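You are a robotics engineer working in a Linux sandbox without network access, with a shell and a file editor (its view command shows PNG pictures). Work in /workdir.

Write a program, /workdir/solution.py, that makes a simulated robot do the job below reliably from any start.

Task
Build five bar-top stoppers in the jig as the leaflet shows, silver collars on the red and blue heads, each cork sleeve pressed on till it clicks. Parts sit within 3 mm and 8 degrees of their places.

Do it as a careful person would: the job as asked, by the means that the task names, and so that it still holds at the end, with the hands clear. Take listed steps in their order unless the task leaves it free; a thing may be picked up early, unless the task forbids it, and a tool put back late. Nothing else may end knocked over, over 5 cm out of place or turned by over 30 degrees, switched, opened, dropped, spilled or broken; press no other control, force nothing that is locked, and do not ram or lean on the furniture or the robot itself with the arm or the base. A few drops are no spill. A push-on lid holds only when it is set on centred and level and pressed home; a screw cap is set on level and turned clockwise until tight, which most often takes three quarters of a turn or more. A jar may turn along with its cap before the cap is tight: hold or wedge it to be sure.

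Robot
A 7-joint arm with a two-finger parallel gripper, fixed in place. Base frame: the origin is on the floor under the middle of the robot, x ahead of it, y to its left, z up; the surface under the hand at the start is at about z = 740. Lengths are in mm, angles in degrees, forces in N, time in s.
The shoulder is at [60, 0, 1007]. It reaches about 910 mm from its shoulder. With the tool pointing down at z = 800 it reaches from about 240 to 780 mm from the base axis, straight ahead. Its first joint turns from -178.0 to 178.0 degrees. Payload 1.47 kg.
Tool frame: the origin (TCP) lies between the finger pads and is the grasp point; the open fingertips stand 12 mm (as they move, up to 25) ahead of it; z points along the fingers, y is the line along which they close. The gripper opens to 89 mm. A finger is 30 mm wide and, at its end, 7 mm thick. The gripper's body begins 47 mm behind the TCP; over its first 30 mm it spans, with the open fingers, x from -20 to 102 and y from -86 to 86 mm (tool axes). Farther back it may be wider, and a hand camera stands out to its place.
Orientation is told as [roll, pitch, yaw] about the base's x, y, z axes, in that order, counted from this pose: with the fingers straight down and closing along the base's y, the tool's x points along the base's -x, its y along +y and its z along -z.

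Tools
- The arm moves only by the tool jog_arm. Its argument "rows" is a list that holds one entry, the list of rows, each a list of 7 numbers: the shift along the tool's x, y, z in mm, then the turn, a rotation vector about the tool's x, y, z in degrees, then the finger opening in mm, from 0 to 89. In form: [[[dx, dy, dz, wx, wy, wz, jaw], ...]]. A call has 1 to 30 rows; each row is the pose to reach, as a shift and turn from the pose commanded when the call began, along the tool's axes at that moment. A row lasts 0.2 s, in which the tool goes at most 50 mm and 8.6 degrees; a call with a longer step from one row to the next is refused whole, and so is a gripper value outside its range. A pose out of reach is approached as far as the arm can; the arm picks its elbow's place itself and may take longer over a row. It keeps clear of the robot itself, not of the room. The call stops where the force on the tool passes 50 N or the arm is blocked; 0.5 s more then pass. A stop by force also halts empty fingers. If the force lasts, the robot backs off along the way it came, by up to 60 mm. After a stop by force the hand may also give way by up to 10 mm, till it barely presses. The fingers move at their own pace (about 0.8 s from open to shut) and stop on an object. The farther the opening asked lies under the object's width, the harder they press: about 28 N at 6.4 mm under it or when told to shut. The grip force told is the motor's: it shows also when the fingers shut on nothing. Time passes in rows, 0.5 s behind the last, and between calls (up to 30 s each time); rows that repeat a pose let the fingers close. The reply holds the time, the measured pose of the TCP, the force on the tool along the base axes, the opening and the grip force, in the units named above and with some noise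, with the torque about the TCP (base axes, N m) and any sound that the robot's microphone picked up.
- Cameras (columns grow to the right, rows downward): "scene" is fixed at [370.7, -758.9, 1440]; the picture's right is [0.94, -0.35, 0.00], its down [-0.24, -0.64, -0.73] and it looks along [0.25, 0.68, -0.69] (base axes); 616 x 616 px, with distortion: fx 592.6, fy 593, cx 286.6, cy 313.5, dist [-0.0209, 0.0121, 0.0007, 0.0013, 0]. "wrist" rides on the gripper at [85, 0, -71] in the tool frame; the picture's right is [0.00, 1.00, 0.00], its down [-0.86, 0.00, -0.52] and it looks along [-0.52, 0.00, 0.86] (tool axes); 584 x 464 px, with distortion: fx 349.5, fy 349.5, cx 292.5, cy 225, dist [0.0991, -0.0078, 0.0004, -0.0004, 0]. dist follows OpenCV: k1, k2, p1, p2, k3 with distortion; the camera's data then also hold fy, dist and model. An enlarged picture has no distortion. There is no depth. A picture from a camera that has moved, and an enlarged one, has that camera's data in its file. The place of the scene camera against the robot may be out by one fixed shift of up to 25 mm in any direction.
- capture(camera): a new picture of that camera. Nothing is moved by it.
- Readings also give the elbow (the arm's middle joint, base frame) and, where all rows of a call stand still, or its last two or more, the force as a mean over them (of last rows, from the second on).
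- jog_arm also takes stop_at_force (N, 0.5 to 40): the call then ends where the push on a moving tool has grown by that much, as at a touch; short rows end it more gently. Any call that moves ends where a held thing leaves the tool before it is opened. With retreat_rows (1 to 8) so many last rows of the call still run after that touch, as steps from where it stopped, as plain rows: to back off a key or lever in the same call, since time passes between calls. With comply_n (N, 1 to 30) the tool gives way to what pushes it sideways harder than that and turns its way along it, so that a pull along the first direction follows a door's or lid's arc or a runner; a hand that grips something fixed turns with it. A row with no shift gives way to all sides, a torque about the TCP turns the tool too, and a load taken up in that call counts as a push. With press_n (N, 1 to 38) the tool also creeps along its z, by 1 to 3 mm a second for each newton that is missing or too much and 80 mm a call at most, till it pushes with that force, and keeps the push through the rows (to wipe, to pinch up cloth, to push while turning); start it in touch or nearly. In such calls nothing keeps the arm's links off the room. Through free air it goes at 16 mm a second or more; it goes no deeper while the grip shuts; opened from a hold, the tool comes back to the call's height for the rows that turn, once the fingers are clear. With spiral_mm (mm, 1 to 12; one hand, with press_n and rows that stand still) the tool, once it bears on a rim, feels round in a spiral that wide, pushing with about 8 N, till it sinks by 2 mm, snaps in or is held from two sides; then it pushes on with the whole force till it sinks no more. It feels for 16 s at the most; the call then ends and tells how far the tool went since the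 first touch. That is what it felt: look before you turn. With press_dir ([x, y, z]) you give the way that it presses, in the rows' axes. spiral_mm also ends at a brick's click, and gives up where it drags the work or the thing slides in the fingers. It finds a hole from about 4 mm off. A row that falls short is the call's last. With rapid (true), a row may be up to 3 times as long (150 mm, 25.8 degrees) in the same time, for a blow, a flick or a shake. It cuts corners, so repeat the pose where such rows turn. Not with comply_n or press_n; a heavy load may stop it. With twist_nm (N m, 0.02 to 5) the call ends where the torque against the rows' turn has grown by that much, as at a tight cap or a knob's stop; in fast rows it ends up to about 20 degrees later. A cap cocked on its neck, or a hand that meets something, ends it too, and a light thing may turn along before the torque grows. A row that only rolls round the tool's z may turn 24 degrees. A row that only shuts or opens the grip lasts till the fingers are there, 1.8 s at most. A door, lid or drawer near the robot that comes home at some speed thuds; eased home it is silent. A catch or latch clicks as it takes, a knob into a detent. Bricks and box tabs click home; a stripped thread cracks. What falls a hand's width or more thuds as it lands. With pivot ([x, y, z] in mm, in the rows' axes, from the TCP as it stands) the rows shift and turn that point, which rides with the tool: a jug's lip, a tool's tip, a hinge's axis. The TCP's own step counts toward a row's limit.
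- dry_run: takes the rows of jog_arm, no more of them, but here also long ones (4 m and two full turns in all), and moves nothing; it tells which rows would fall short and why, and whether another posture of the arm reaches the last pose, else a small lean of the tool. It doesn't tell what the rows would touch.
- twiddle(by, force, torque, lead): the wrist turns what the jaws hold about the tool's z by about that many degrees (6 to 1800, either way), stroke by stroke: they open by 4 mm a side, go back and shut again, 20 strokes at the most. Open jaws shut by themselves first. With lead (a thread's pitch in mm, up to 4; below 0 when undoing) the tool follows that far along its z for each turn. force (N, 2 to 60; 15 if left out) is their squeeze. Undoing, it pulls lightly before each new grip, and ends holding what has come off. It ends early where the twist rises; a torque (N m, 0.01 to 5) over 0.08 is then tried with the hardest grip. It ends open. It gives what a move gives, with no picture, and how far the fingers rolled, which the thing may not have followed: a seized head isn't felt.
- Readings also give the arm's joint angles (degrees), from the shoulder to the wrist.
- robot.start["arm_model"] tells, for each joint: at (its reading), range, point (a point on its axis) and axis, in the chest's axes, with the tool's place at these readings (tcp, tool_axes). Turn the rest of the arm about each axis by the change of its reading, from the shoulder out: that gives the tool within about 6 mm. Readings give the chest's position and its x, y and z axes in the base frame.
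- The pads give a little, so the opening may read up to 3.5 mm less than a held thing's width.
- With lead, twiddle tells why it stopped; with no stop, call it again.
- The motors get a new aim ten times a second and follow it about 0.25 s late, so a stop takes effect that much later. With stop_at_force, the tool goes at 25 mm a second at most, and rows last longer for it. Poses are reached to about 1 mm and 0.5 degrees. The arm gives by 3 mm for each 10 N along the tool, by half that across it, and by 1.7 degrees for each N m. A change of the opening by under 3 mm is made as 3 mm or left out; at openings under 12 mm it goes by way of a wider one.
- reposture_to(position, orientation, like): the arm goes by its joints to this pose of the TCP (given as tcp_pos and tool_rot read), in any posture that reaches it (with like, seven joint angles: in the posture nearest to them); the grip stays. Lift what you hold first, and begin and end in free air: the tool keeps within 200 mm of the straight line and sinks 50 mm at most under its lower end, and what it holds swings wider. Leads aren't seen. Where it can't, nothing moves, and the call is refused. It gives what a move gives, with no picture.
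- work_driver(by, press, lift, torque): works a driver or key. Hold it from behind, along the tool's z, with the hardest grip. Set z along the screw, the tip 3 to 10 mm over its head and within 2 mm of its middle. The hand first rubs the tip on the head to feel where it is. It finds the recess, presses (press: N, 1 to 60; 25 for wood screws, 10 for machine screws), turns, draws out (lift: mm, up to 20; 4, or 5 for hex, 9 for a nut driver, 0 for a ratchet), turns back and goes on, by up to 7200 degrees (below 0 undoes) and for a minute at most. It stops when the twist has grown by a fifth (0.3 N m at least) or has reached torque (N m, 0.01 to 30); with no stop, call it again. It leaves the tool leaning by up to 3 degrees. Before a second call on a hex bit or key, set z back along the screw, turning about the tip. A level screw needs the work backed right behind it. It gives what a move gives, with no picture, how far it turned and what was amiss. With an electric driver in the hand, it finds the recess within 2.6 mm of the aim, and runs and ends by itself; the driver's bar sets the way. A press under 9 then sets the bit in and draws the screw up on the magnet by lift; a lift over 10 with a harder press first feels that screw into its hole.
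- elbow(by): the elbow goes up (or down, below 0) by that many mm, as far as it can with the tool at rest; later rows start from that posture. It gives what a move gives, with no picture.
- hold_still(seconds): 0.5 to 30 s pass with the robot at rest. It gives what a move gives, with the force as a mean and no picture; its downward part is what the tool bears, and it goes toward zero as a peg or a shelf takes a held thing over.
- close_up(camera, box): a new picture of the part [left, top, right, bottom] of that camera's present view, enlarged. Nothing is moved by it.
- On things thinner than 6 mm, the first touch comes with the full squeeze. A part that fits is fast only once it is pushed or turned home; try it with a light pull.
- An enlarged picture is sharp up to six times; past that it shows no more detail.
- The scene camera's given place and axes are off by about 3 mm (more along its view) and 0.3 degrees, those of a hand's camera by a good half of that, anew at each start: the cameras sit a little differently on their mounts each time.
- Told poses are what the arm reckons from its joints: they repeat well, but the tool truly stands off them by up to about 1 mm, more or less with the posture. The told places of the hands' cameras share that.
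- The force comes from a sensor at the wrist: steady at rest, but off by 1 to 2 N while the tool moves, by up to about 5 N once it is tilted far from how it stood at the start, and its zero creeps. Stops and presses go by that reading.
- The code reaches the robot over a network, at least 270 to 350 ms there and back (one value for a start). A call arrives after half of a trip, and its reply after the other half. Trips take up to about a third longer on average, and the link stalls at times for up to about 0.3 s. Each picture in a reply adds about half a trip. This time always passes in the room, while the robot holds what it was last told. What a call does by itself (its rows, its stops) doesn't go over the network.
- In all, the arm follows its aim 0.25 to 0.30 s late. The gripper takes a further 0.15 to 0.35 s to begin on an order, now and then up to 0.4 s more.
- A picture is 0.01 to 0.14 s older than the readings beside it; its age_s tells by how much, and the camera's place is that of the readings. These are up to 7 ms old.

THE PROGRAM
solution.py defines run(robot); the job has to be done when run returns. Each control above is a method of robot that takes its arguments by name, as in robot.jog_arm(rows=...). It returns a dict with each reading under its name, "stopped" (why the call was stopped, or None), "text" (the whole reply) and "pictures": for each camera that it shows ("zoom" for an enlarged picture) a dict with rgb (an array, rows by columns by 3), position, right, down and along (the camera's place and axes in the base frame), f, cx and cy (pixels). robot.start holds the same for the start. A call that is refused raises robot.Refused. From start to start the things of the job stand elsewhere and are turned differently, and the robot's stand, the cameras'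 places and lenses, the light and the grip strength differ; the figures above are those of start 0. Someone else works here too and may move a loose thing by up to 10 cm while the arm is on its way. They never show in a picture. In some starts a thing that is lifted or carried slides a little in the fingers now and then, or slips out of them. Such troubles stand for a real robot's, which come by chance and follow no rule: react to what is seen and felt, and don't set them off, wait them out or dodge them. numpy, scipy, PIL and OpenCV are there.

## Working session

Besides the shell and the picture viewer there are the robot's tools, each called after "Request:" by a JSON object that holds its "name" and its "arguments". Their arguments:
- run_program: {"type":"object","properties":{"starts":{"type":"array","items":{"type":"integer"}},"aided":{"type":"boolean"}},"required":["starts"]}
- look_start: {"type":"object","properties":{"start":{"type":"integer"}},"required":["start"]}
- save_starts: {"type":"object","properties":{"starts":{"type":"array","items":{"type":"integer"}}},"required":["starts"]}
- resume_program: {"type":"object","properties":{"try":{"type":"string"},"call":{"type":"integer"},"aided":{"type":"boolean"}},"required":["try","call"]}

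Start 0 reads:
t: 0.0
tcp_pos: [366.4, 137.3, 1012.0]
tool_rot: [0.0, 0.1, -0.2]
force: [0.0, 0.0, 0.0]
wrist_torque: [0.0, 0.0, 0.0]
opening: 89.0
grip_force: 0.0
joint angles: [64.8, -33.9, -32.7, 135.0, -18.1, 75.3, -138.4]
elbow: [31.8, -127.0, 1275.0]
chest position: [0.1, -0.1, 1007.2]
chest axes: [[1.0, 0.0, 0.0], [0.0, 1.0, 0.0], [0.0, 0.0, 1.0]]
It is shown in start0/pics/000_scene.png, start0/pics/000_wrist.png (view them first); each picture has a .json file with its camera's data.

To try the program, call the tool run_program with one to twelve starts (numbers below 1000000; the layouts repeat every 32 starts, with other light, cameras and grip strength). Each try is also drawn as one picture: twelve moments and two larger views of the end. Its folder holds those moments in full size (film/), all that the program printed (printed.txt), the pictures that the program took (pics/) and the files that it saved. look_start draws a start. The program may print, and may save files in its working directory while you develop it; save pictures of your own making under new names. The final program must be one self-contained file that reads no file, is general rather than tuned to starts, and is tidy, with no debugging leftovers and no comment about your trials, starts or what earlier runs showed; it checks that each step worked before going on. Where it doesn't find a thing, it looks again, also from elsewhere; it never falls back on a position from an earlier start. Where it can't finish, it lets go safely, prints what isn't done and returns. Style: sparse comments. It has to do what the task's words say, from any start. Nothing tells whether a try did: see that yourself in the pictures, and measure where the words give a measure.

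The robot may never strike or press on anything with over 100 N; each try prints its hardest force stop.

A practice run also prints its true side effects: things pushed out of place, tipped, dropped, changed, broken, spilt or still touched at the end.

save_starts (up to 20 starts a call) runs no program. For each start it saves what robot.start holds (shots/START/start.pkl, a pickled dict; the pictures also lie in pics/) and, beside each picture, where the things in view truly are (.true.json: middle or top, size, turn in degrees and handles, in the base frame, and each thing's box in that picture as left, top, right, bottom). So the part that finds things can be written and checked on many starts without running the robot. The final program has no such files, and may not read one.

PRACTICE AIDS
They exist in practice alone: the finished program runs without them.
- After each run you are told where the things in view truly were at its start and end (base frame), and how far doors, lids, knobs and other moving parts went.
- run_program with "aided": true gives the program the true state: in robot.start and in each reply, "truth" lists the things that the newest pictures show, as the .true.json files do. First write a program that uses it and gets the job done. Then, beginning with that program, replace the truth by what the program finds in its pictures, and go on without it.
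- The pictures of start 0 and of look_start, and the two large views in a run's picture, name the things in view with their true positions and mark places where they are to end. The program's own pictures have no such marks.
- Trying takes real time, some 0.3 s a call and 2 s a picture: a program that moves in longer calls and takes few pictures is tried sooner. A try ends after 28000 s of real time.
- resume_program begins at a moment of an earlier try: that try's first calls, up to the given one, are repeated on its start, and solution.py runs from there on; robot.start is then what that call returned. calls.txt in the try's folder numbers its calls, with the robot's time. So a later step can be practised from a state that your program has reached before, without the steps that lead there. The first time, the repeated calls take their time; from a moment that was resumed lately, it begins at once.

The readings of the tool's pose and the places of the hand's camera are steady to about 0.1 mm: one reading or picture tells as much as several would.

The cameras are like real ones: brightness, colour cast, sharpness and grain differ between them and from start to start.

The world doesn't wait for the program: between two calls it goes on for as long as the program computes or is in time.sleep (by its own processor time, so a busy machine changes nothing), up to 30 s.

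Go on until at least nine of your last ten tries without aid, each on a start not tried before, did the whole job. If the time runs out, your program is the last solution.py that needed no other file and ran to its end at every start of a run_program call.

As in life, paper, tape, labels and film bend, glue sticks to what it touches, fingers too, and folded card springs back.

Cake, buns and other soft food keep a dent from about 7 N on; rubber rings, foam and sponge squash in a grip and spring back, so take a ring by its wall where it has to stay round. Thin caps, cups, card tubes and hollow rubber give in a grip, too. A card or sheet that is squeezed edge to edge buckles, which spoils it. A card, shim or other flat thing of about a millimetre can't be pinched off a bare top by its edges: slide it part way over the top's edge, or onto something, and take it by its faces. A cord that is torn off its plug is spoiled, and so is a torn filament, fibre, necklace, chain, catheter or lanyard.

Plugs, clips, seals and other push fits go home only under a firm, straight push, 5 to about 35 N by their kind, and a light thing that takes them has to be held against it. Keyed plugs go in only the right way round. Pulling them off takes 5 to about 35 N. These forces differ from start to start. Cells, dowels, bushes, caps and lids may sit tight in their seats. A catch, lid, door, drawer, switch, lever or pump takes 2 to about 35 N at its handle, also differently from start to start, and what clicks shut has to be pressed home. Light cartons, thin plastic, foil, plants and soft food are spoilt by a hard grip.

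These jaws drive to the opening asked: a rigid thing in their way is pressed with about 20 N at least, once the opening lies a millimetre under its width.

```bash
cd /workdir; ls -laR . | head -50; cat start0/pics/*.json; nproc; free -g; python3 -c "import cv2, scipy, numpy; print(cv2.__version__, scipy.__version__, numpy.__version__)"
```

```text
.:
total 16
drwxr-xr-x  4 agent agent 4096 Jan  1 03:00 .
drwxr-xr-x 22 root  root  4096 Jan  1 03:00 ..
drwxr-xr-x  2 agent agent 4096 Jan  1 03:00 pics
drwxr-xr-x  3 agent agent 4096 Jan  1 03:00 start0

./pics:
total 8
drwxr-xr-x 2 agent agent 4096 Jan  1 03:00 .
drwxr-xr-x 4 agent agent 4096 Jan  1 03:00 ..

./start0:
total 12
drwxr-xr-x 3 agent agent 4096 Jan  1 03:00 .
drwxr-xr-x 4 agent agent 4096 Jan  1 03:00 ..
drwxr-xr-x 2 agent agent 4096 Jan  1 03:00 pics

./start0/pics:
total 804
drwxr-xr-x 2 agent agent   4096 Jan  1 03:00 .
drwxr-xr-x 3 agent agent   4096 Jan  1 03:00 ..
-rw-r--r-- 1 agent agent    275 Jan  1  1970 000_scene.json
-rw-r--r-- 1 agent agent 492173 Jan  1  1970 000_scene.png
-rw-r--r-- 1 agent agent    274 Jan  1  1970 000_wrist.json
-rw-r--r-- 1 agent agent 311174 Jan  1  1970 000_wrist.png
{"position": [370.7, -758.9, 1440.0], "right": [0.9371, -0.3492, 0.0], "down": [-0.2402, -0.6445, -0.7259], "along": [0.2535, 0.6802, -0.6878], "f": 592.6, "cx": 286.6, "cy": 313.5, "fy": 593.0, "dist": [-0.0209, 0.0121, 0.0007, 0.0013, 0], "model": "radial", "age_s": 0.021}{"position": [281.9, 137.3, 1083.3], "right": [0.0018, 1.0, -0.0008], "down": [0.8569, -0.0011, 0.5155], "along": [0.5155, -0.0016, -0.8569], "f": 349.5, "cx": 292.5, "cy": 225.0, "fy": 349.5, "dist": [0.0991, -0.0078, 0.0004, -0.0004, 0], "model": "radial", "age_s": 0.029}2
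               total        used        free      shared  buff/cache   available
Mem:               3           0           3           0           0           3
Swap:              0           0           0
4.12.0 1.16.1 2.3.5
```

View /workdir/start0/pics/000_scene.png

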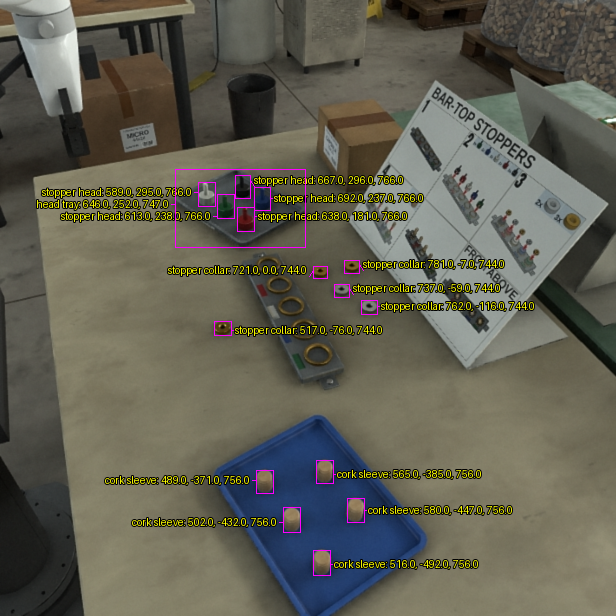

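View /workdir/start0/pics/000_wrist.png

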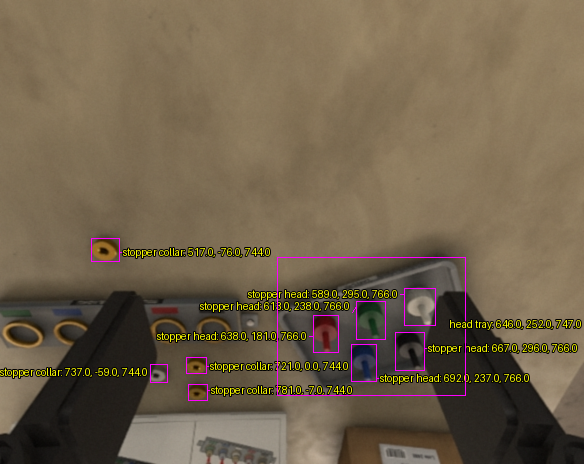

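Request:
{"name": "save_starts", "arguments": {"starts": [0,1,2,3,4,5,6,7,8,9,10,11,12,13,14,15]}}

```text
shots/0: start.pkl, pics/000_scene.true.json, pics/000_wrist.true.json
shots/1: start.pkl, pics/000_scene.true.json, pics/000_wrist.true.json
shots/2: start.pkl, pics/000_scene.true.json, pics/000_wrist.true.json
shots/3: start.pkl, pics/000_scene.true.json, pics/000_wrist.true.json
shots/4: start.pkl, pics/000_scene.true.json, pics/000_wrist.true.json
shots/5: start.pkl, pics/000_scene.true.json, pics/000_wrist.true.json
shots/6: start.pkl, pics/000_scene.true.json, pics/000_wrist.true.json
shots/7: start.pkl, pics/000_scene.true.json, pics/000_wrist.true.json
shots/8: start.pkl, pics/000_scene.true.json, pics/000_wrist.true.json
shots/9: start.pkl, pics/000_scene.true.json, pics/000_wrist.true.json
shots/10: start.pkl, pics/000_scene.true.json, pics/000_wrist.true.json
shots/11: start.pkl, pics/000_scene.true.json, pics/000_wrist.true.json
shots/12: start.pkl, pics/000_scene.true.json, pics/000_wrist.true.json
shots/13: start.pkl, pics/000_scene.true.json, pics/000_wrist.true.json
shots/14: start.pkl, pics/000_scene.true.json, pics/000_wrist.true.json
shots/15: start.pkl, pics/000_scene.true.json, pics/000_wrist.true.json
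```

```bash
cd /workdir; cat > solution.py <<'EOF'
import numpy as np
def run(robot):
    s = robot.start
    print({k: (v if k not in ('pictures',) else list(v)) for k, v in s.items()})
    print({k: v for k, v in s['pictures']['scene'].items() if k != 'rgb'})
    r = robot.close_up(camera='scene', box=[340, 70, 616, 380])
    print(r['text'])
    print({k: v for k, v in r['pictures']['zoom'].items() if k != 'rgb'})
    robot.close_up(camera='scene', box=[390, 80, 540, 230])
    robot.close_up(camera='scene', box=[460, 140, 610, 290])
    robot.close_up(camera='scene', box=[345, 150, 495, 300])
    robot.close_up(camera='scene', box=[390, 220, 540, 370])
    robot.close_up(camera='scene', box=[220, 240, 390, 400])
    robot.close_up(camera='scene', box=[180, 150, 290, 260])
    robot.close_up(camera='scene', box=[240, 440, 380, 580])
EOF
```

```text
(no output)
```

Request:
{"name": "run_program", "arguments": {"starts": [0], "aided": true}}

```text
start 0: the program ran to its end; ended at 5 s after 8 calls; force stops 0; side effects: none; picture: runs/002_start0/film.png
truly, at the start (base frame, mm): stopper head middle [667.0, 296.0, 766.0], turned -67.0 degrees; stopper collar middle [517.0, -76.0, 744.0], turned -47.0 degrees; stopper head middle [638.0, 181.0, 766.0], turned -67.0 degrees; stopper collar middle [762.0, -116.0, 744.0], turned 36.0 degrees; stopper head middle [589.0, 295.0, 766.0], turned -67.0 degrees; stopper collar middle [781.0, -7.0, 744.0], turned 73.0 degrees; stopper head middle [692.0, 237.0, 766.0], turned -67.0 degrees; stopper collar middle [737.0, -59.0, 744.0], turned 133.0 degrees; stopper head middle [613.0, 238.0, 766.0], turned -67.0 degrees; stopper collar middle [721.0, 0.0, 744.0], turned -89.0 degrees; cork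 sleeve middle [489.0, -371.0, 756.0], turned -77.0 degrees; cork sleeve middle [502.0, -432.0, 756.0], turned -77.0 degrees; cork sleeve middle [516.0, -492.0, 756.0], turned -77.0 degrees; cork sleeve middle [565.0, -385.0, 756.0], turned -77.0 degrees; cork sleeve middle [580.0, -447.0, 756.0], turned -77.0 degrees; head tray middle [646.0, 252.0, 747.0], turned -67.0 degrees
truly, at the end (base frame, mm): stopper head middle [667.0, 296.0, 766.0], turned -67.0 degrees; stopper collar middle [517.0, -76.0, 744.0], turned -47.0 degrees; stopper head middle [638.0, 181.0, 766.0], turned -67.0 degrees; stopper collar middle [762.0, -116.0, 744.0], turned 36.0 degrees; stopper head middle [589.0, 295.0, 766.0], turned -67.0 degrees; stopper collar middle [781.0, -7.0, 744.0], turned 73.0 degrees; stopper head middle [692.0, 237.0, 766.0], turned -67.0 degrees; stopper collar middle [737.0, -59.0, 744.0], turned 133.0 degrees; stopper head middle [613.0, 238.0, 766.0], turned -67.0 degrees; stopper collar middle [721.0, 0.0, 744.0], turned -89.0 degrees; cork sleeve middle [489.0, -371.0, 756.0], turned -77.0 degrees; cork sleeve middle [502.0, -432.0, 756.0], turned -77.0 degrees; cork sleeve middle [516.0, -492.0, 756.0], turned -77.0 degrees; cork sleeve middle [565.0, -385.0, 756.0], turned -77.0 degrees; cork sleeve middle [580.0, -447.0, 756.0], turned -77.0 degrees; head tray middle [646.0, 252.0, 747.0], turned -67.0 degrees
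'name': 'stopper head', 'centre': [613.0, 238.0, 766.0], 'size': [32.0, 32.0, 44.0], 'yaw': -67.0, 'tilt': 0, 'foot_top_z': [744.0, 788.0]}, {'name': 'stopper collar', 'centre': [721.0, 0.0, 744.0], 'size': [26.0, 26.0, 8.0], 'yaw': -89.0, 'tilt': 0, 'foot_top_z': [740.0, 748.0]}, {'name': 'cork sleeve', 'centre': [489.0, -371.0, 756.0], 'size': [20.0, 20.0, 25.0], 'yaw': -77.0, 'tilt': 0, 'foot_top_z': [744.0, 769.0]}, {'name': 'cork sleeve', 'centre': [502.0, -432.0, 756.0], 'size': [20.0, 20.0, 25.0], 'yaw': -77.0, 'tilt': 0, 'foot_top_z': [744.0, 769.0]}, {'name': 'cork sleeve', 'centre': [516.0, -492.0, 756.0], 'size': [20.0, 20.0, 25.0], 'yaw': -77.0, 'tilt': 0, 'foot_top_z': [744.0, 769.0]}, {'name': 'cork sleeve', 'centre': [565.0, -385.0, 756.0], 'size': [20.0, 20.0, 25.0], 'yaw': -77.0, 'tilt': 0, 'foot_top_z': [744.0, 769.0]}, {'name': 'cork sleeve', 'centre': [580.0, -447.0, 756.0], 'size': [20.0, 20.0, 25.0], 'yaw': -77.0, 'tilt': 0, 'foot_top_z': [744.0, 769.0]}, {'name': 'head tray', 'centre': [646.0, 252.0, 747.0], 'size': [220.0, 170.0, 14.0], 'yaw': -67.0, 'tilt': 0, 'foot_top_z': [740.0, 754.0]}], 'pictures': ['scene', 'wrist'], 'arm_model': {'at': [64.77, -33.86, -32.72, 134.96, -18.11, 75.3, -138.37], 'range': [[-175.0, 175.0], [-116.0, 118.0], [-175.0, 175.0], [-3.0, 181.0], [-175.0, 175.0], [-95.0, 178.0], [-175.0, 175.0]], 'point': [[60.0, 0.0, 0.0], [60.0, 0.0, 0.0], [-9.6, -147.7, 243.3], [31.7, -126.6, 267.9], [310.0, 87.1, 251.8], [310.0, 87.1, 251.8], [366.8, 137.3, 154.7]], 'axis': [[0.0, 0.0, 1.0], [-0.9046, 0.4262, 0.0], [-0.2375, -0.504, 0.8304], [-0.5697, 0.7647, 0.3012], [0.7246, 0.6403, -0.2551], [-0.662, 0.7495, 0.0007], [-0.0015, -0.0004, -1.0]], 'slides': [False, False, False, False, False, False, False], 'tcp': [366.6, 137.3, 4.9],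 'tool_axes': [[-1.0, 0.0031, 0.0015], [0.0031, 1.0, -0.0004], [-0.0015, -0.0004, -1.0]]}}
{'position': array([ 370.7, -758.9, 1440. ]), 'right': array([ 0.9371, -0.3492,  0.    ]), 'down': array([-0.2402, -0.6445, -0.7259]), 'along': array([ 0.2535,  0.6802, -0.6878]), 'f': 592.6, 'cx': 286.6, 'cy': 313.5, 'fy': 593.0, 'dist': array([-0.0209,  0.0121,  0.0007,  0.0013,  0.    ]), 'model': 'radial', 'age_s': 0.021}
1.98 times; it has an f, cx and cy of its own
{'position': array([ 370.7, -758.9, 1440. ]), 'right': array([ 0.9371, -0.3492,  0.    ]), 'down': array([-0.2402, -0.6445, -0.7259]), 'along': array([ 0.2535,  0.6802, -0.6878]), 'f': 1171.2, 'cx': -44.3, 'cy': 484.4, 'age_s': 0.04}
```

```bash
cd /workdir; ls -R runs | head -50; cat runs/002_start0/calls.txt; head -c 3000 runs/002_start0/printed.txt; cat shots/0/pics/000_scene.true.json | head -c 1500
```

```text
runs:
002_start0

runs/002_start0:
calls.txt
film
film.png
pics
printed.txt
solution.py

runs/002_start0/film:
00_0s.png
01_0s.png
02_0s.png
03_0s.png
04_0s.png
05_0s.png
06_5s.png
07_5s.png
08_5s.png
09_5s.png
10_5s.png
11_5s.png

runs/002_start0/pics:
000_scene.json
000_scene.png
000_wrist.json
000_wrist.png
001_zoom.json
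001_zoom.png
002_zoom.json
002_zoom.png
003_zoom.json
003_zoom.png
004_zoom.json
004_zoom.png
005_zoom.json
005_zoom.png
006_zoom.json
006_zoom.png
007_zoom.json
007_zoom.png
008_zoom.json
008_zoom.png
1 0.2 s close_up
2 0.8 s close_up
3 1.4 s close_up
4 2.1 s close_up
5 2.6 s close_up
6 3.3 s close_up
7 3.9 s close_up
8 4.5 s close_up
{'stopped': None, 'text': 't: 0.0\ntcp_pos: [366.4, 137.3, 1012.0]\ntool_rot: [0.0, 0.1, -0.2]\nforce: [0.0, 0.0, 0.0]\nwrist_torque: [0.0, 0.0, 0.0]\nopening: 89.0\ngrip_force: 0.0\njoint angles: [64.8, -33.9, -32.7, 135.0, -18.1, 75.3, -138.4]\nelbow: [31.8, -127.0, 1275.0]\nchest position: [0.1, -0.1, 1007.2]\nchest axes: [[1.0, 0.0, 0.0], [0.0, 1.0, 0.0], [0.0, 0.0, 1.0]]', 't': 0.0, 'tcp_pos': [366.4, 137.3, 1012.0], 'tool_rot': [0.0, 0.1, -0.2], 'force': [0.0, 0.0, 0.0], 'wrist_torque': [0.0, 0.0, 0.0], 'opening': 89.0, 'grip_force': 0.0, 'joint angles': [64.8, -33.9, -32.7, 135.0, -18.1, 75.3, -138.4], 'elbow': [31.8, -127.0, 1275.0], 'chest position': [0.1, -0.1, 1007.2], 'chest axes': [[1.0, 0.0, 0.0], [0.0, 1.0, 0.0], [0.0, 0.0, 1.0]], 'truth': [{'name': 'stopper head', 'centre': [667.0, 296.0, 766.0], 'size': [32.0, 32.0, 44.0], 'yaw': -67.0, 'tilt': 0, 'foot_top_z': [744.0, 788.0]}, {'name': 'stopper collar', 'centre': [517.0, -76.0, 744.0], 'size': [26.0, 26.0, 8.0], 'yaw': -47.0, 'tilt': 0, 'foot_top_z': [740.0, 748.0]}, {'name': 'stopper head', 'centre': [638.0, 181.0, 766.0], 'size': [32.0, 32.0, 44.0], 'yaw': -67.0, 'tilt': 0, 'foot_top_z': [744.0, 788.0]}, {'name': 'stopper collar', 'centre': [762.0, -116.0, 744.0], 'size': [26.0, 26.0, 8.0], 'yaw': 36.0, 'tilt': 0, 'foot_top_z': [740.0, 748.0]}, {'name': 'stopper head', 'centre': [589.0, 295.0, 766.0], 'size': [32.0, 32.0, 44.0], 'yaw': -67.0, 'tilt': 0, 'foot_top_z': [744.0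, 788.0]}, {'name': 'stopper collar', 'centre': [781.0, -7.0, 744.0], 'size': [26.0, 26.0, 8.0], 'yaw': 73.0, 'tilt': 0, 'foot_top_z': [740.0, 748.0]}, {'name': 'stopper head', 'centre': [692.0, 237.0, 766.0], 'size': [32.0, 32.0, 44.0], 'yaw': -67.0, 'tilt': 0, 'foot_top_z': [744.0, 788.0]}, {'name': 'stopper collar', 'centre': [737.0, -59.0, 744.0], 'size': [26.0, 26.0, 8.0], 'yaw': 133.0, 'tilt': 0, 'foot_top_z': [740.0, 748.0]}, {'name': 'stopper head', 'centre': [613.0, 238.0, 766.0], 'size': [32.0, 32.0, 44.0], 'yaw': -67.0, 'tilt': 0, 'foot_top_z': [744.0, 788.0]}, {'name': 'stopper collar', 'centre': [721.0, 0.0, 744.0], 'size': [26.0, 26.0, 8.0], 'yaw': -89.0, 'tilt': 0, 'foot_top_z': [740.0, 748.0]}, {'name': 'cork sleeve', 'centre': [489.0, -371.0, 756.0], 'size': [20.0, 20.0, 25.0], 'yaw': -77.0, 'tilt': 0, 'foot_top_z': [744.0, 769.0]}, {'name': 'cork sleeve', 'centre': [502.0, -432.0, 756.0], 'size': [20.0, 20.0, 25.0], 'yaw': -77.0, 'tilt': 0, 'foot_top_z': [744.0, 769.0]}, {'name': 'cork sleeve', 'centre': [516.0, -492.0, 756.0], 'size': [20.0, 20.0, 25.0], 'yaw': -77.0, 'tilt': 0, 'foot_top_z': [744.0, 769.0]}, {'name': 'cork sleeve', 'centre': [565.0, -385.0, 756.0], 'size': [20.0, 20.0, 25.0], 'yaw': -77.0, 'tilt': 0, 'foot_top_z': [744.0, 769.0]}, {'name': 'cork sleeve', 'centre': [580.0, -447.0, 756.0], 'size': [20.0, 20.0, 25.0], 'yaw': -77.0, 'tilt': 0, 'foot_top_z': [744.0, 769.0]}, {'name': 'head tray', 'centre': [646.0, 252.0, 747.0], 'size': [220.0, 170.0, 14.0], 'yaw': -67.0, 'til{"time_s": 0.0, "things": [{"name": "stopper head", "centre": [667.0, 296.0, 766.0], "size": [32.0, 32.0, 44.0], "yaw": -67.0, "tilt": 0, "foot_top_z": [744.0, 788.0], "box": [235, 175, 250, 198]}, {"name": "stopper collar", "centre": [517.0, -76.0, 744.0], "size": [26.0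, 26.0, 8.0], "yaw": -47.0, "tilt": 0, "foot_top_z": [740.0, 748.0], "box": [214, 321, 231, 335]}, {"name": "stopper head", "centre": [638.0, 181.0, 766.0], "size": [32.0, 32.0, 44.0], "yaw": -67.0, "tilt": 0, "foot_top_z": [744.0, 788.0], "box": [237, 207, 254, 231]}, {"name": "stopper collar", "centre": [762.0, -116.0, 744.0], "size": [26.0, 26.0, 8.0], "yaw": 36.0, "tilt": 0, "foot_top_z": [740.0, 748.0], "box": [361, 300, 377, 314]}, {"name": "stopper head", "centre": [589.0, 295.0, 766.0], "size": [32.0, 32.0, 44.0], "yaw": -67.0, "tilt": 0, "foot_top_z": [744.0, 788.0], "box": [198, 182, 215, 206]}, {"name": "stopper collar", "centre": [781.0, -7.0, 744.0], "size": [26.0, 26.0, 8.0], "yaw": 73.0, "tilt": 0, "foot_top_z": [740.0, 748.0], "box": [344, 260, 359, 273]}, {"name": "stopper head", "centre": [692.0, 237.0, 766.0], "size": [32.0, 32.0, 44.0], "yaw": -67.0, "tilt": 0, "foot_top_z": [744.0, 788.0], "box": [254, 187, 270, 210]}, {"name": "stopper collar", "centre": [737.0, -59.0, 744.0], "size": [26.0, 26.0, 8.0], "yaw": 133.0, "tilt": 0, "foot_top_z": [740.0, 748.0], "box": [334, 284, 349, 297]}, {"name": "stopper head", "centre": [613.0, 238.0, 766.0], "size": [32.0, 32.0, 44.0], "yaw": -67.0, "ti
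```

View /workdir/runs/002_start0/pics/001_zoom.png

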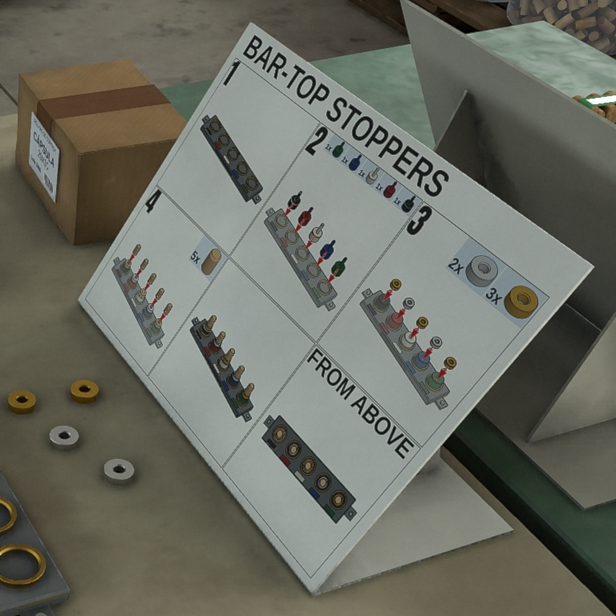

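```bash
cd /workdir; mkdir -p tmp; cat > mont.py <<'EOF'
import sys, cv2, numpy as np
def mont(files, out, cols, w=None):
    ims=[cv2.imread(f) if isinstance(f,str) else f for f in files]
    if w: ims=[cv2.resize(i,(w,int(i.shape[0]*w/i.shape[1])),interpolation=cv2.INTER_AREA if w<i.shape[1] else cv2.INTER_CUBIC) for i in ims]
    H=max(i.shape[0] for i in ims); W=max(i.shape[1] for i in ims)
    rows=(len(ims)+cols-1)//cols
    o=np.zeros((rows*H,cols*W,3),np.uint8)
    for k,i in enumerate(ims):
        r,c=divmod(k,cols); o[r*H:r*H+i.shape[0],c*W:c*W+i.shape[1]]=i
    cv2.imwrite(out,o)
if __name__=='__main__':
    mont(sys.argv[4:],sys.argv[1],int(sys.argv[2]),int(sys.argv[3]) or None)
EOF
python3 mont.py tmp/a.png 2 0 runs/002_start0/pics/00[2-5]_zoom.png; python3 mont.py tmp/b.png 3 0 runs/002_start0/pics/00[6-8]_zoom.png
```

```text
(no output)
```

View /workdir/tmp/a.png

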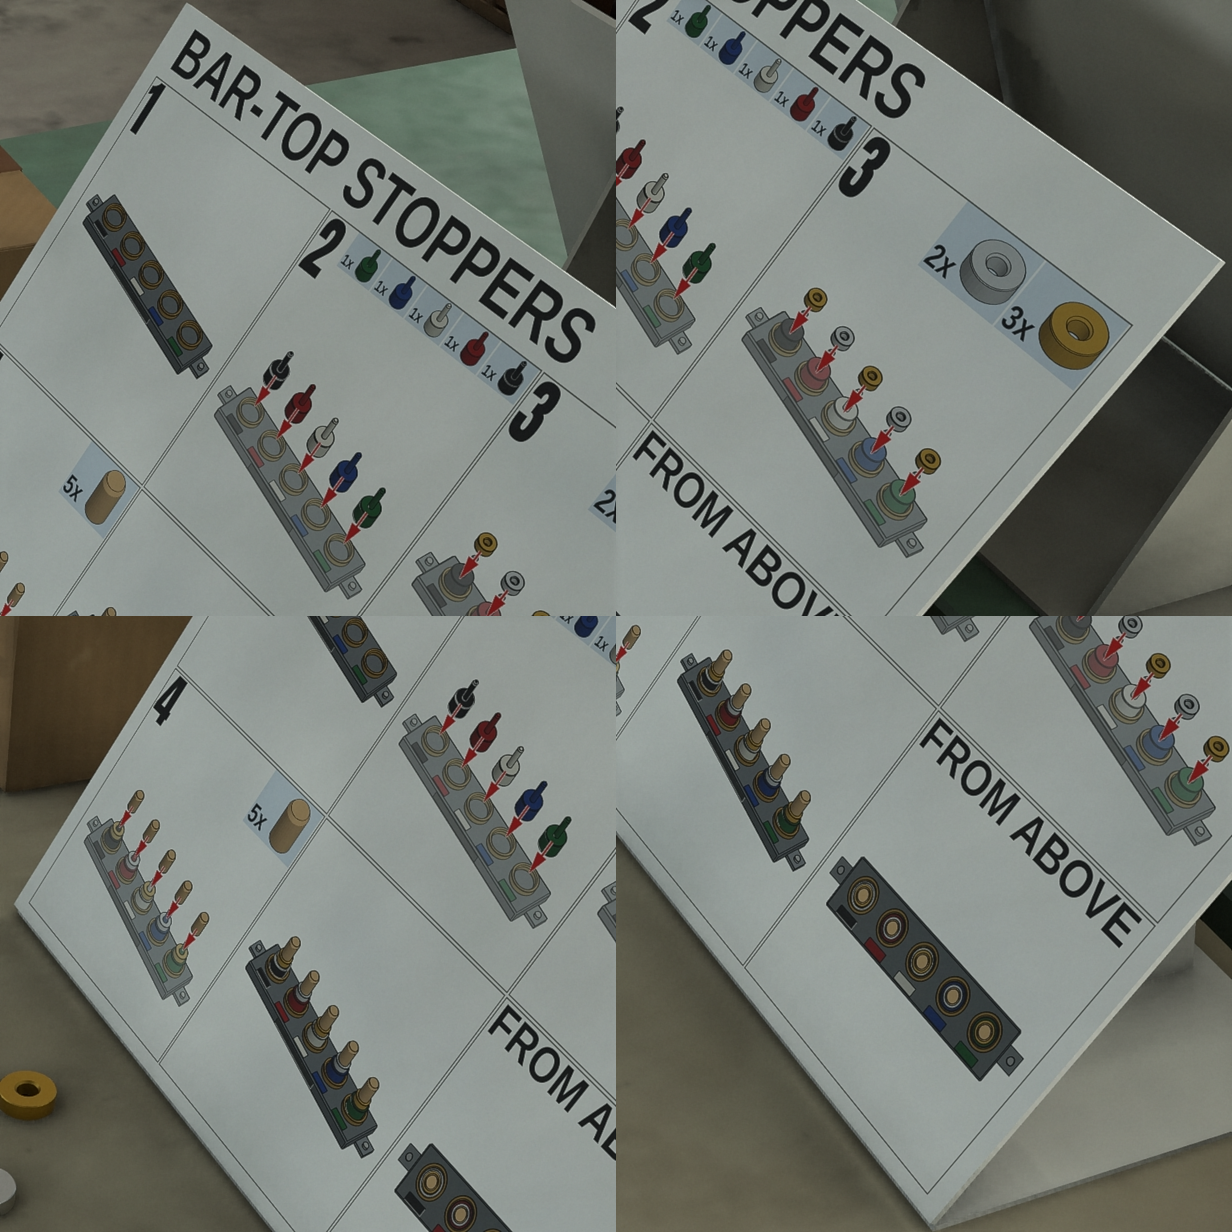

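View /workdir/tmp/b.png

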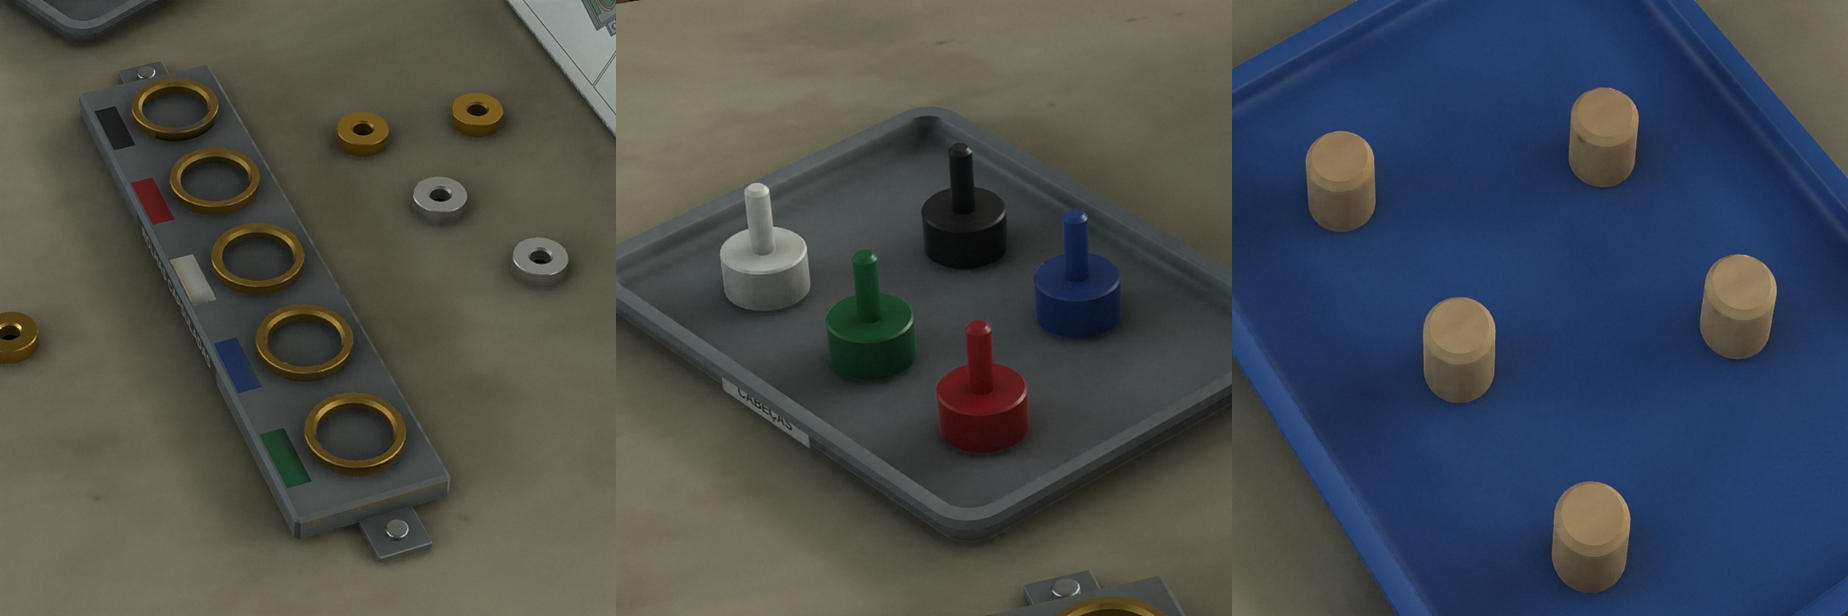

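```bash
cd /workdir; python3 mont.py tmp/a.png 3 0 shots/{1,2,3,4,5,6}/pics/000_scene.png;  python3 mont.py tmp/b.png 3 0 shots/{7,8,9,10,11,12,13,14,15}/pics/000_scene.png; python3 mont.py tmp/c.png 4 480 shots/{0..15}/pics/000_wrist.png
python3 - <<'EOF'
import pickle, json, numpy as np
for s in range(16):
    d=pickle.load(open(f'shots/{s}/start.pkl','rb'))
    T=json.load(open(f'shots/{s}/pics/000_scene.true.json'))['things']
    print(s, d['tcp_pos'], d['tool_rot'], d['joint angles'], d['chest position'], d['opening'])
    for c in ('scene','wrist'):
        p=d['pictures'][c]; print('   ',c,p['rgb'].shape,p['position'],p['along'],p['f'],p['dist'],p['model'])
    for n in sorted(set(t['name'] for t in T)):
        print('   ',n,[tuple(int(x) for x in t['centre']) for t in T if t['name']==n], set(tuple(t['size']) for t in T if t['name']==n))
EOF
```

```text
0 [366.4, 137.3, 1012.0] [0.0, 0.1, -0.2] [64.8, -33.9, -32.7, 135.0, -18.1, 75.3, -138.4] [0.1, -0.1, 1007.2] 89.0
    scene (616, 616, 3) [ 370.7 -758.9 1440. ] [ 0.2535  0.6802 -0.6878] 592.6 [-0.0209  0.0121  0.0007  0.0013  0.    ] radial
    wrist (464, 584, 3) [ 281.9  137.3 1083.3] [ 0.5155 -0.0016 -0.8569] 349.5 [ 0.0991 -0.0078  0.0004 -0.0004  0.    ] radial
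    cork sleeve [(489, -371, 756), (502, -432, 756), (516, -492, 756), (565, -385, 756), (580, -447, 756)] {(20.0, 20.0, 25.0)}
    head tray [(646, 252, 747)] {(220.0, 170.0, 14.0)}
    stopper collar [(517, -76, 744), (762, -116, 744), (781, -7, 744), (737, -59, 744), (721, 0, 744)] {(26.0, 26.0, 8.0)}
    stopper head [(667, 296, 766), (638, 181, 766), (589, 295, 766), (692, 237, 766), (613, 238, 766)] {(32.0, 32.0, 44.0)}
1 [484.2, 222.7, 1041.4] [0.0, 0.0, 0.0] [25.9, -0.1, 1.8, 104.7, 0.0, 75.3, -152.3] [0.1, 0.2, 1007.1] 88.8
    scene (616, 616, 3) [ 348.  -454.  1616.2] [ 0.3029  0.4571 -0.8363] 564.3 [-0.0209  0.0121  0.0007  0.0013  0.    ] radial
    wrist (464, 584, 3) [ 399.6  222.4 1113. ] [ 5.178e-01  5.000e-04 -8.555e-01] 349.5 [ 0.0991 -0.0078  0.0004 -0.0004  0.    ] radial
    cork sleeve [(550, -267, 756), (531, -326, 756), (512, -384, 756), (609, -318, 756), (590, -378, 756)] {(20.0, 20.0, 25.0)}
    head tray [(715, 340, 747)] {(220.0, 170.0, 14.0)}
    stopper collar [(781, 9, 744), (736, -206, 744), (734, -128, 744), (649, 178, 744), (692, -57, 744)] {(26.0, 26.0, 8.0)}
    stopper head [(754, 369, 766), (674, 281, 766), (684, 405, 766), (749, 305, 766), (679, 343, 766)] {(32.0, 32.0, 44.0)}
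2 [405.8, -115.2, 1040.0] [0.1, 0.0, 0.1] [-91.8, -45.3, 52.2, 124.4, 34.3, 87.9, 128.9] [-0.0, -0.1, 1007.0] 88.9
    scene (616, 616, 3) [  30.6  935.8 1576. ] [ 0.451  -0.6612 -0.5996] 857.7 [-0.0209  0.0121  0.0007  0.0013  0.    ] radial
    wrist (464, 584, 3) [ 320.6 -115.5 1111.2] [ 0.5181  0.0031 -0.8553] 349.5 [ 0.0991 -0.0078  0.0004 -0.0004  0.    ] radial
    cork sleeve [(494, -266, 756), (523, -320, 756), (553, -375, 756), (571, -258, 756), (602, -314, 756)] {(20.0, 20.0, 25.0)}
    sleeve tray [(555, -303, 747)] {(220.0, 170.0, 14.0)}
    stopper collar [(794, -120, 744), (761, -40, 744), (554, 147, 744), (750, 281, 744), (775, 120, 744)] {(26.0, 26.0, 8.0)}
    stopper head [(641, 435, 766), (564, 345, 766), (571, 469, 766), (637, 371, 766), (567, 407, 766)] {(32.0, 32.0, 44.0)}
3 [440.7, 139.5, 1039.1] [0.0, 0.1, 0.1] [90.5, -30.4, -56.6, 118.5, -25.3, 80.5, -137.6] [-0.2, 0.1, 1006.8] 88.8
    scene (616, 616, 3) [ 322.6 -630.8 1511. ] [ 0.2632  0.6061 -0.7506] 621.8 [-0.0209  0.0121  0.0007  0.0013  0.    ] radial
    wrist (464, 584, 3) [ 355.7  139.6 1110.7] [ 5.150e-01 -8.000e-04 -8.572e-01] 349.5 [ 0.0991 -0.0078  0.0004 -0.0004  0.    ] radial
    cork sleeve [(573, -310, 756), (553, -368, 756), (533, -427, 756), (631, -361, 756), (611, -422, 756)] {(20.0, 20.0, 25.0)}
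    head tray [(559, 256, 747)] {(220.0, 170.0, 14.0)}
    stopper collar [(694, -152, 744), (533, -18, 744), (526, -108, 744), (686, -62, 744), (736, -66, 744)] {(26.0, 26.0, 8.0)}
    stopper head [(568, 304, 766), (568, 185, 766), (492, 283, 766), (607, 253, 766), (530, 234, 766)] {(32.0, 32.0, 44.0)}
4 [279.4, -255.5, 1079.8] [0.0, 0.1, 0.0] [-47.7, -27.4, -1.2, 124.4, -0.6, 83.1, 131.3] [-0.2, -0.1, 1007.0] 88.8
    scene (616, 616, 3) [  55.7 -870.3 1202.5] [ 0.4905  0.766  -0.4155] 671.3 [-0.0209  0.0121  0.0007  0.0013  0.    ] radial
    wrist (464, 584, 3) [ 194.  -255.8 1151.3] [ 0.5166  0.0014 -0.8562] 349.5 [ 0.0991 -0.0078  0.0004 -0.0004  0.    ] radial
    cork sleeve [(485, -442, 756), (488, -504, 756), (491, -566, 756), (558, -469, 756), (561, -533, 756)] {(20.0, 20.0, 25.0)}
    stopper collar [(592, -347, 744), (765, 39, 744), (477, -132, 744), (432, -75, 744), (425, -304, 744)] {(26.0, 26.0, 8.0)}
    stopper head [(545, 245, 766), (449, 175, 766), (484, 294, 766), (526, 183, 766), (466, 234, 766)] {(32.0, 32.0, 44.0)}
5 [445.1, -126.8, 1043.6] [0.0, 0.0, 0.1] [-101.9, -43.0, 60.9, 116.6, 36.6, 88.3, 129.4] [-0.1, 0.2, 1007.0] 88.8
    scene (616, 616, 3) [  15.2  632.9 1440.9] [ 0.5748 -0.508  -0.6416] 643.8 [-0.0209  0.0121  0.0007  0.0013  0.    ] radial
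    wrist (464, 584, 3) [ 359.6 -127.  1115.2] [ 5.181e-01  8.000e-04 -8.553e-01] 349.5 [ 0.0991 -0.0078  0.0004 -0.0004  0.    ] radial
    cork sleeve [(432, -145, 756), (463, -198, 756), (493, -252, 756), (509, -135, 756), (541, -190, 756)] {(20.0, 20.0, 25.0)}
    sleeve tray [(494, -180, 747)] {(220.0, 170.0, 14.0)}
    stopper collar [(453, 185, 744), (773, -155, 744), (740, 349, 744), (666, 489, 744), (478, 79, 744)] {(26.0, 26.0, 8.0)}
    stopper head [(530, 509, 766), (502, 394, 766), (452, 508, 766), (556, 451, 766), (477, 451, 766)] {(32.0, 32.0, 44.0)}
6 [258.0, -269.6, 1046.4] [0.0, 0.0, 0.0] [-53.7, -28.3, 0.0, 130.6, 0.0, 77.8, 126.3] [0.1, -0.1, 1006.9] 88.8
    scene (616, 616, 3) [ 243.3 -556.6 1603. ] [ 0.3008  0.501  -0.8115] 603.0 [-0.0209  0.0121  0.0007  0.0013  0.    ] radial
    wrist (464, 584, 3) [ 172.8 -269.8 1117.6] [ 5.166e-01 -1.000e-04 -8.562e-01] 349.5 [ 0.0991 -0.0078  0.0004 -0.0004  0.    ] radial
    cork sleeve [(541, -359, 756), (528, -419, 756), (515, -480, 756), (605, -403, 756), (592, -466, 756)] {(20.0, 20.0, 25.0)}
    stopper collar [(517, -127, 744), (712, -48, 744), (722, 40, 744), (530, 1, 744), (433, -178, 744)] {(26.0, 26.0, 8.0)}
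    stopper head [(580, 324, 766), (554, 208, 766), (502, 321, 766), (607, 266, 766), (528, 265, 766)] {(32.0, 32.0, 44.0)}
7 [408.1, 328.0, 1003.8] [0.0, 0.0, 0.0] [43.3, 0.4, 0.0, 110.4, 0.0, 69.2, -136.7] [0.1, 0.1, 1007.1] 88.7
    scene (616, 616, 3) [ -91.3 -819.9 1712.9] [ 0.4523  0.5878 -0.6708] 839.7 [-0.0209  0.0121  0.0007  0.0013  0.    ] radial
    wrist (464, 584, 3) [ 323.   327.2 1075.3] [ 0.5179  0.     -0.8554] 349.5 [ 0.0991 -0.0078  0.0004 -0.0004  0.    ] radial
    cork sleeve [(571, -364, 756), (556, -424, 756), (540, -484, 756), (633, -411, 756), (617, -473, 756)] {(20.0, 20.0, 25.0)}
    head tray [(488, 261, 747)] {(220.0, 170.0, 14.0)}
    stopper collar [(680, 60, 744), (432, -98, 744), (504, -9, 744), (689, -130, 744), (473, -196, 744)] {(26.0, 26.0, 8.0)}
    stopper head [(522, 296, 766), (458, 196, 766), (447, 320, 766), (527, 232, 766), (453, 258, 766)] {(32.0, 32.0, 44.0)}
8 [391.7, -10.0, 1059.4] [0.0, 0.1, 0.1] [71.2, -52.2, -46.5, 125.8, -35.1, 94.7, -145.0] [0.1, -0.0, 1006.9] 88.7
    scene (616, 616, 3) [ 294.3 -742.5 1386.1] [ 0.2713  0.7334 -0.6233] 656.1 [-0.0209  0.0121  0.0007  0.0013  0.    ] radial
    wrist (464, 584, 3) [ 306.2  -10.  1130.6] [ 0.517   0.0018 -0.8561] 349.5 [ 0.0991 -0.0078  0.0004 -0.0004  0.    ] radial
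    cork sleeve [(544, -337, 756), (571, -393, 756), (598, -449, 756), (622, -333, 756), (650, -391, 756)] {(20.0, 20.0, 25.0)}
    stopper collar [(782, -215, 744), (790, 176, 744), (724, 305, 744), (703, 93, 744), (494, -9, 744)] {(26.0, 26.0, 8.0)}
    stopper head [(593, 297, 766), (481, 257, 766), (548, 361, 766), (558, 243, 766), (515, 309, 766)] {(32.0, 32.0, 44.0)}
9 [347.2, 150.4, 1037.1] [0.0, -0.1, 0.1] [58.6, -34.0, -23.8, 133.2, -13.3, 78.7, -139.0] [0.0, -0.1, 1007.0] 88.7
    scene (616, 616, 3) [ 413.7 -709.7 1488.5] [ 0.2148  0.6417 -0.7363] 589.3 [-0.0209  0.0121  0.0007  0.0013  0.    ] radial
    wrist (464, 584, 3) [ 262.   150.5 1108.4] [ 5.177e-01  7.000e-04 -8.556e-01] 349.5 [ 0.0991 -0.0078  0.0004 -0.0004  0.    ] radial
    cork sleeve [(560, -351, 756), (539, -409, 756), (518, -467, 756), (618, -403, 756), (596, -464, 756)] {(20.0, 20.0, 25.0)}
    head tray [(561, 268, 747)] {(220.0, 170.0, 14.0)}
    stopper collar [(485, -42, 744), (735, -338, 744), (744, 174, 744), (768, -130, 744), (743, -228, 744)] {(26.0, 26.0, 8.0)}
    stopper head [(603, 292, 766), (513, 215, 766), (539, 337, 766), (590, 230, 766), (526, 276, 766)] {(32.0, 32.0, 44.0)}
10 [437.9, -151.6, 1029.2] [-0.1, -0.1, 0.2] [-105.2, -42.9, 62.1, 118.5, 37.1, 85.9, 125.7] [-0.1, 0.0, 1007.1] 88.8
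    scene (616, 616, 3) [ 200.6  562.6 1406.7] [ 0.3493 -0.6714 -0.6536] 703.6 [-0.0209  0.0121  0.0007  0.0013  0.    ] radial
    wrist (464, 584, 3) [ 352.3 -151.8 1100.3] [ 5.181e-01  4.000e-04 -8.554e-01] 349.5 [ 0.0991 -0.0078  0.0004 -0.0004  0.    ] radial
    cork sleeve [(481, -339, 756), (462, -398, 756), (443, -457, 756), (540, -389, 756), (521, -450, 756)] {(20.0, 20.0, 25.0)}
    sleeve tray [(496, -409, 747)] {(220.0, 170.0, 14.0)}
    stopper collar [(738, 150, 744), (487, -69, 744), (736, -73, 744), (436, -224, 744), (654, 64, 744)] {(26.0, 26.0, 8.0)}
    stopper head [(610, 250, 766), (510, 186, 766), (552, 303, 766), (588, 190, 766), (531, 244, 766)] {(32.0, 32.0, 44.0)}
11 [446.4, -195.2, 1008.3] [0.0, 0.0, 0.1] [-53.8, -9.3, 25.3, 119.2, 4.2, 69.3, 149.6] [0.1, 0.1, 1007.0] 88.9
    scene (616, 616, 3) [ 452.3  602.2 1464.4] [ 0.1343 -0.6841 -0.717 ] 698.3 [-0.0209  0.0121  0.0007  0.0013  0.    ] radial
    wrist (464, 584, 3) [ 360.8 -195.5 1079.8] [ 5.163e-01 -2.000e-04 -8.565e-01] 349.5 [ 0.0991 -0.0078  0.0004 -0.0004  0.    ] radial
    cork sleeve [(598, -367, 756), (562, -418, 756), (526, -468, 756), (640, -433, 756), (602, -486, 756)] {(20.0, 20.0, 25.0)}
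    sleeve tray [(592, -439, 747)] {(220.0, 170.0, 14.0)}
    stopper collar [(746, -162, 744), (746, -233, 744), (562, -25, 744), (722, -94, 744), (768, 17, 744)] {(26.0, 26.0, 8.0)}
    stopper head [(573, 281, 766), (532, 170, 766), (495, 289, 766), (592, 220, 766), (513, 229, 766)] {(32.0, 32.0, 44.0)}
12 [208.2, -407.3, 1052.6] [0.0, 0.0, 0.1] [-70.2, -8.9, 0.1, 112.5, 0.0, 76.4, 109.9] [0.0, 0.0, 1006.9] 88.8
    scene (616, 616, 3) [-306.9 -770.5 1401.2] [ 0.6997  0.3044 -0.6463] 661.8 [-0.0209  0.0121  0.0007  0.0013  0.    ] radial
    wrist (464, 584, 3) [ 123.4 -407.6 1123.7] [ 0.5183 -0.0011 -0.8552] 349.5 [ 0.0991 -0.0078  0.0004 -0.0004  0.    ] radial
    cork sleeve [(169, -661, 756), (116, -693, 756), (63, -726, 756), (181, -738, 756), (127, -771, 756)] {(20.0, 20.0, 25.0)}
    sleeve tray [(135, -724, 747)] {(220.0, 170.0, 14.0)}
    stopper collar [(275, -468, 744), (386, -625, 744), (234, -424, 744), (379, -720, 744), (223, -551, 744)] {(26.0, 26.0, 8.0)}
    stopper head [(644, -346, 766), (540, -289, 766), (663, -270, 766), (581, -356, 766), (602, -280, 766)] {(32.0, 32.0, 44.0)}
13 [351.7, 262.9, 983.4] [0.0, 0.0, -0.1] [41.0, -15.3, 0.9, 130.1, 0.3, 65.2, -138.2] [0.1, 0.0, 1007.0] 88.8
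    scene (616, 616, 3) [ 410.6  490.  1599.5] [ 0.2043 -0.4998 -0.8417] 727.8 [-0.0209  0.0121  0.0007  0.0013  0.    ] radial
    wrist (464, 584, 3) [ 266.6  262.5 1054.6] [ 0.5168  0.0014 -0.8562] 349.5 [ 0.0991 -0.0078  0.0004 -0.0004  0.    ] radial
    cork sleeve [(561, -293, 756), (532, -348, 756), (503, -403, 756), (611, -353, 756), (581, -410, 756)] {(20.0, 20.0, 25.0)}
    head tray [(650, 288, 747)] {(220.0, 170.0, 14.0)}
    stopper collar [(762, -49, 744), (490, -60, 744), (521, 34, 744), (821, 220, 744), (713, -1, 744)] {(26.0, 26.0, 8.0)}
    stopper head [(687, 319, 766), (613, 227, 766), (615, 350, 766), (686, 255, 766), (614, 289, 766)] {(32.0, 32.0, 44.0)}
14 [406.1, 346.7, 1031.7] [0.0, 0.0, 0.0] [44.8, 2.1, 0.2, 103.8, 0.0, 74.1, -134.9] [-0.0, -0.0, 1007.0] 88.8
    scene (616, 616, 3) [ 283.1 -642.9 1366.2] [ 0.2975  0.7369 -0.607 ] 650.5 [-0.0209  0.0121  0.0007  0.0013  0.    ] radial
    wrist (464, 584, 3) [ 320.6  346.3 1102.9] [ 0.5172  0.0009 -0.8558] 349.5 [ 0.0991 -0.0078  0.0004 -0.0004  0.    ] radial
    cork sleeve [(531, -222, 756), (538, -284, 756), (545, -346, 756), (606, -244, 756), (613, -308, 756)] {(20.0, 20.0, 25.0)}
    head tray [(579, 434, 747)] {(220.0, 170.0, 14.0)}
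    stopper collar [(702, -192, 744), (684, -38, 744), (668, -108, 744), (431, 0, 744), (702, 188, 744)] {(26.0, 26.0, 8.0)}
    stopper head [(623, 452, 766), (524, 388, 766), (566, 504, 766), (601, 391, 766), (545, 446, 766)] {(32.0, 32.0, 44.0)}
15 [389.8, -272.3, 1001.4] [0.0, -0.1, 0.1] [-41.6, -9.3, 1.9, 121.3, 0.3, 67.9, 140.1] [0.1, 0.1, 1007.0] 88.8
    scene (616, 616, 3) [ 316.8  524.9 1417.5] [ 0.2119 -0.703  -0.6789] 689.2 [-0.0209  0.0121  0.0007  0.0013  0.    ] radial
    wrist (464, 584, 3) [ 304.3 -271.8 1073.1] [ 5.167e-01 -3.000e-04 -8.561e-01] 349.5 [ 0.0991 -0.0078  0.0004 -0.0004  0.    ] radial
    cork sleeve [(602, -389, 756), (611, -451, 756), (621, -512, 756), (677, -408, 756), (687, -471, 756)] {(20.0, 20.0, 25.0)}
    sleeve tray [(647, -445, 747)] {(220.0, 170.0, 14.0)}
    stopper collar [(472, -405, 744), (480, -167, 744), (423, -221, 744), (503, -97, 744), (708, -135, 744)] {(26.0, 26.0, 8.0)}
    stopper head [(644, 181, 766), (557, 101, 766), (579, 223, 766), (633, 118, 766), (568, 162, 766)] {(32.0, 32.0, 44.0)}
```

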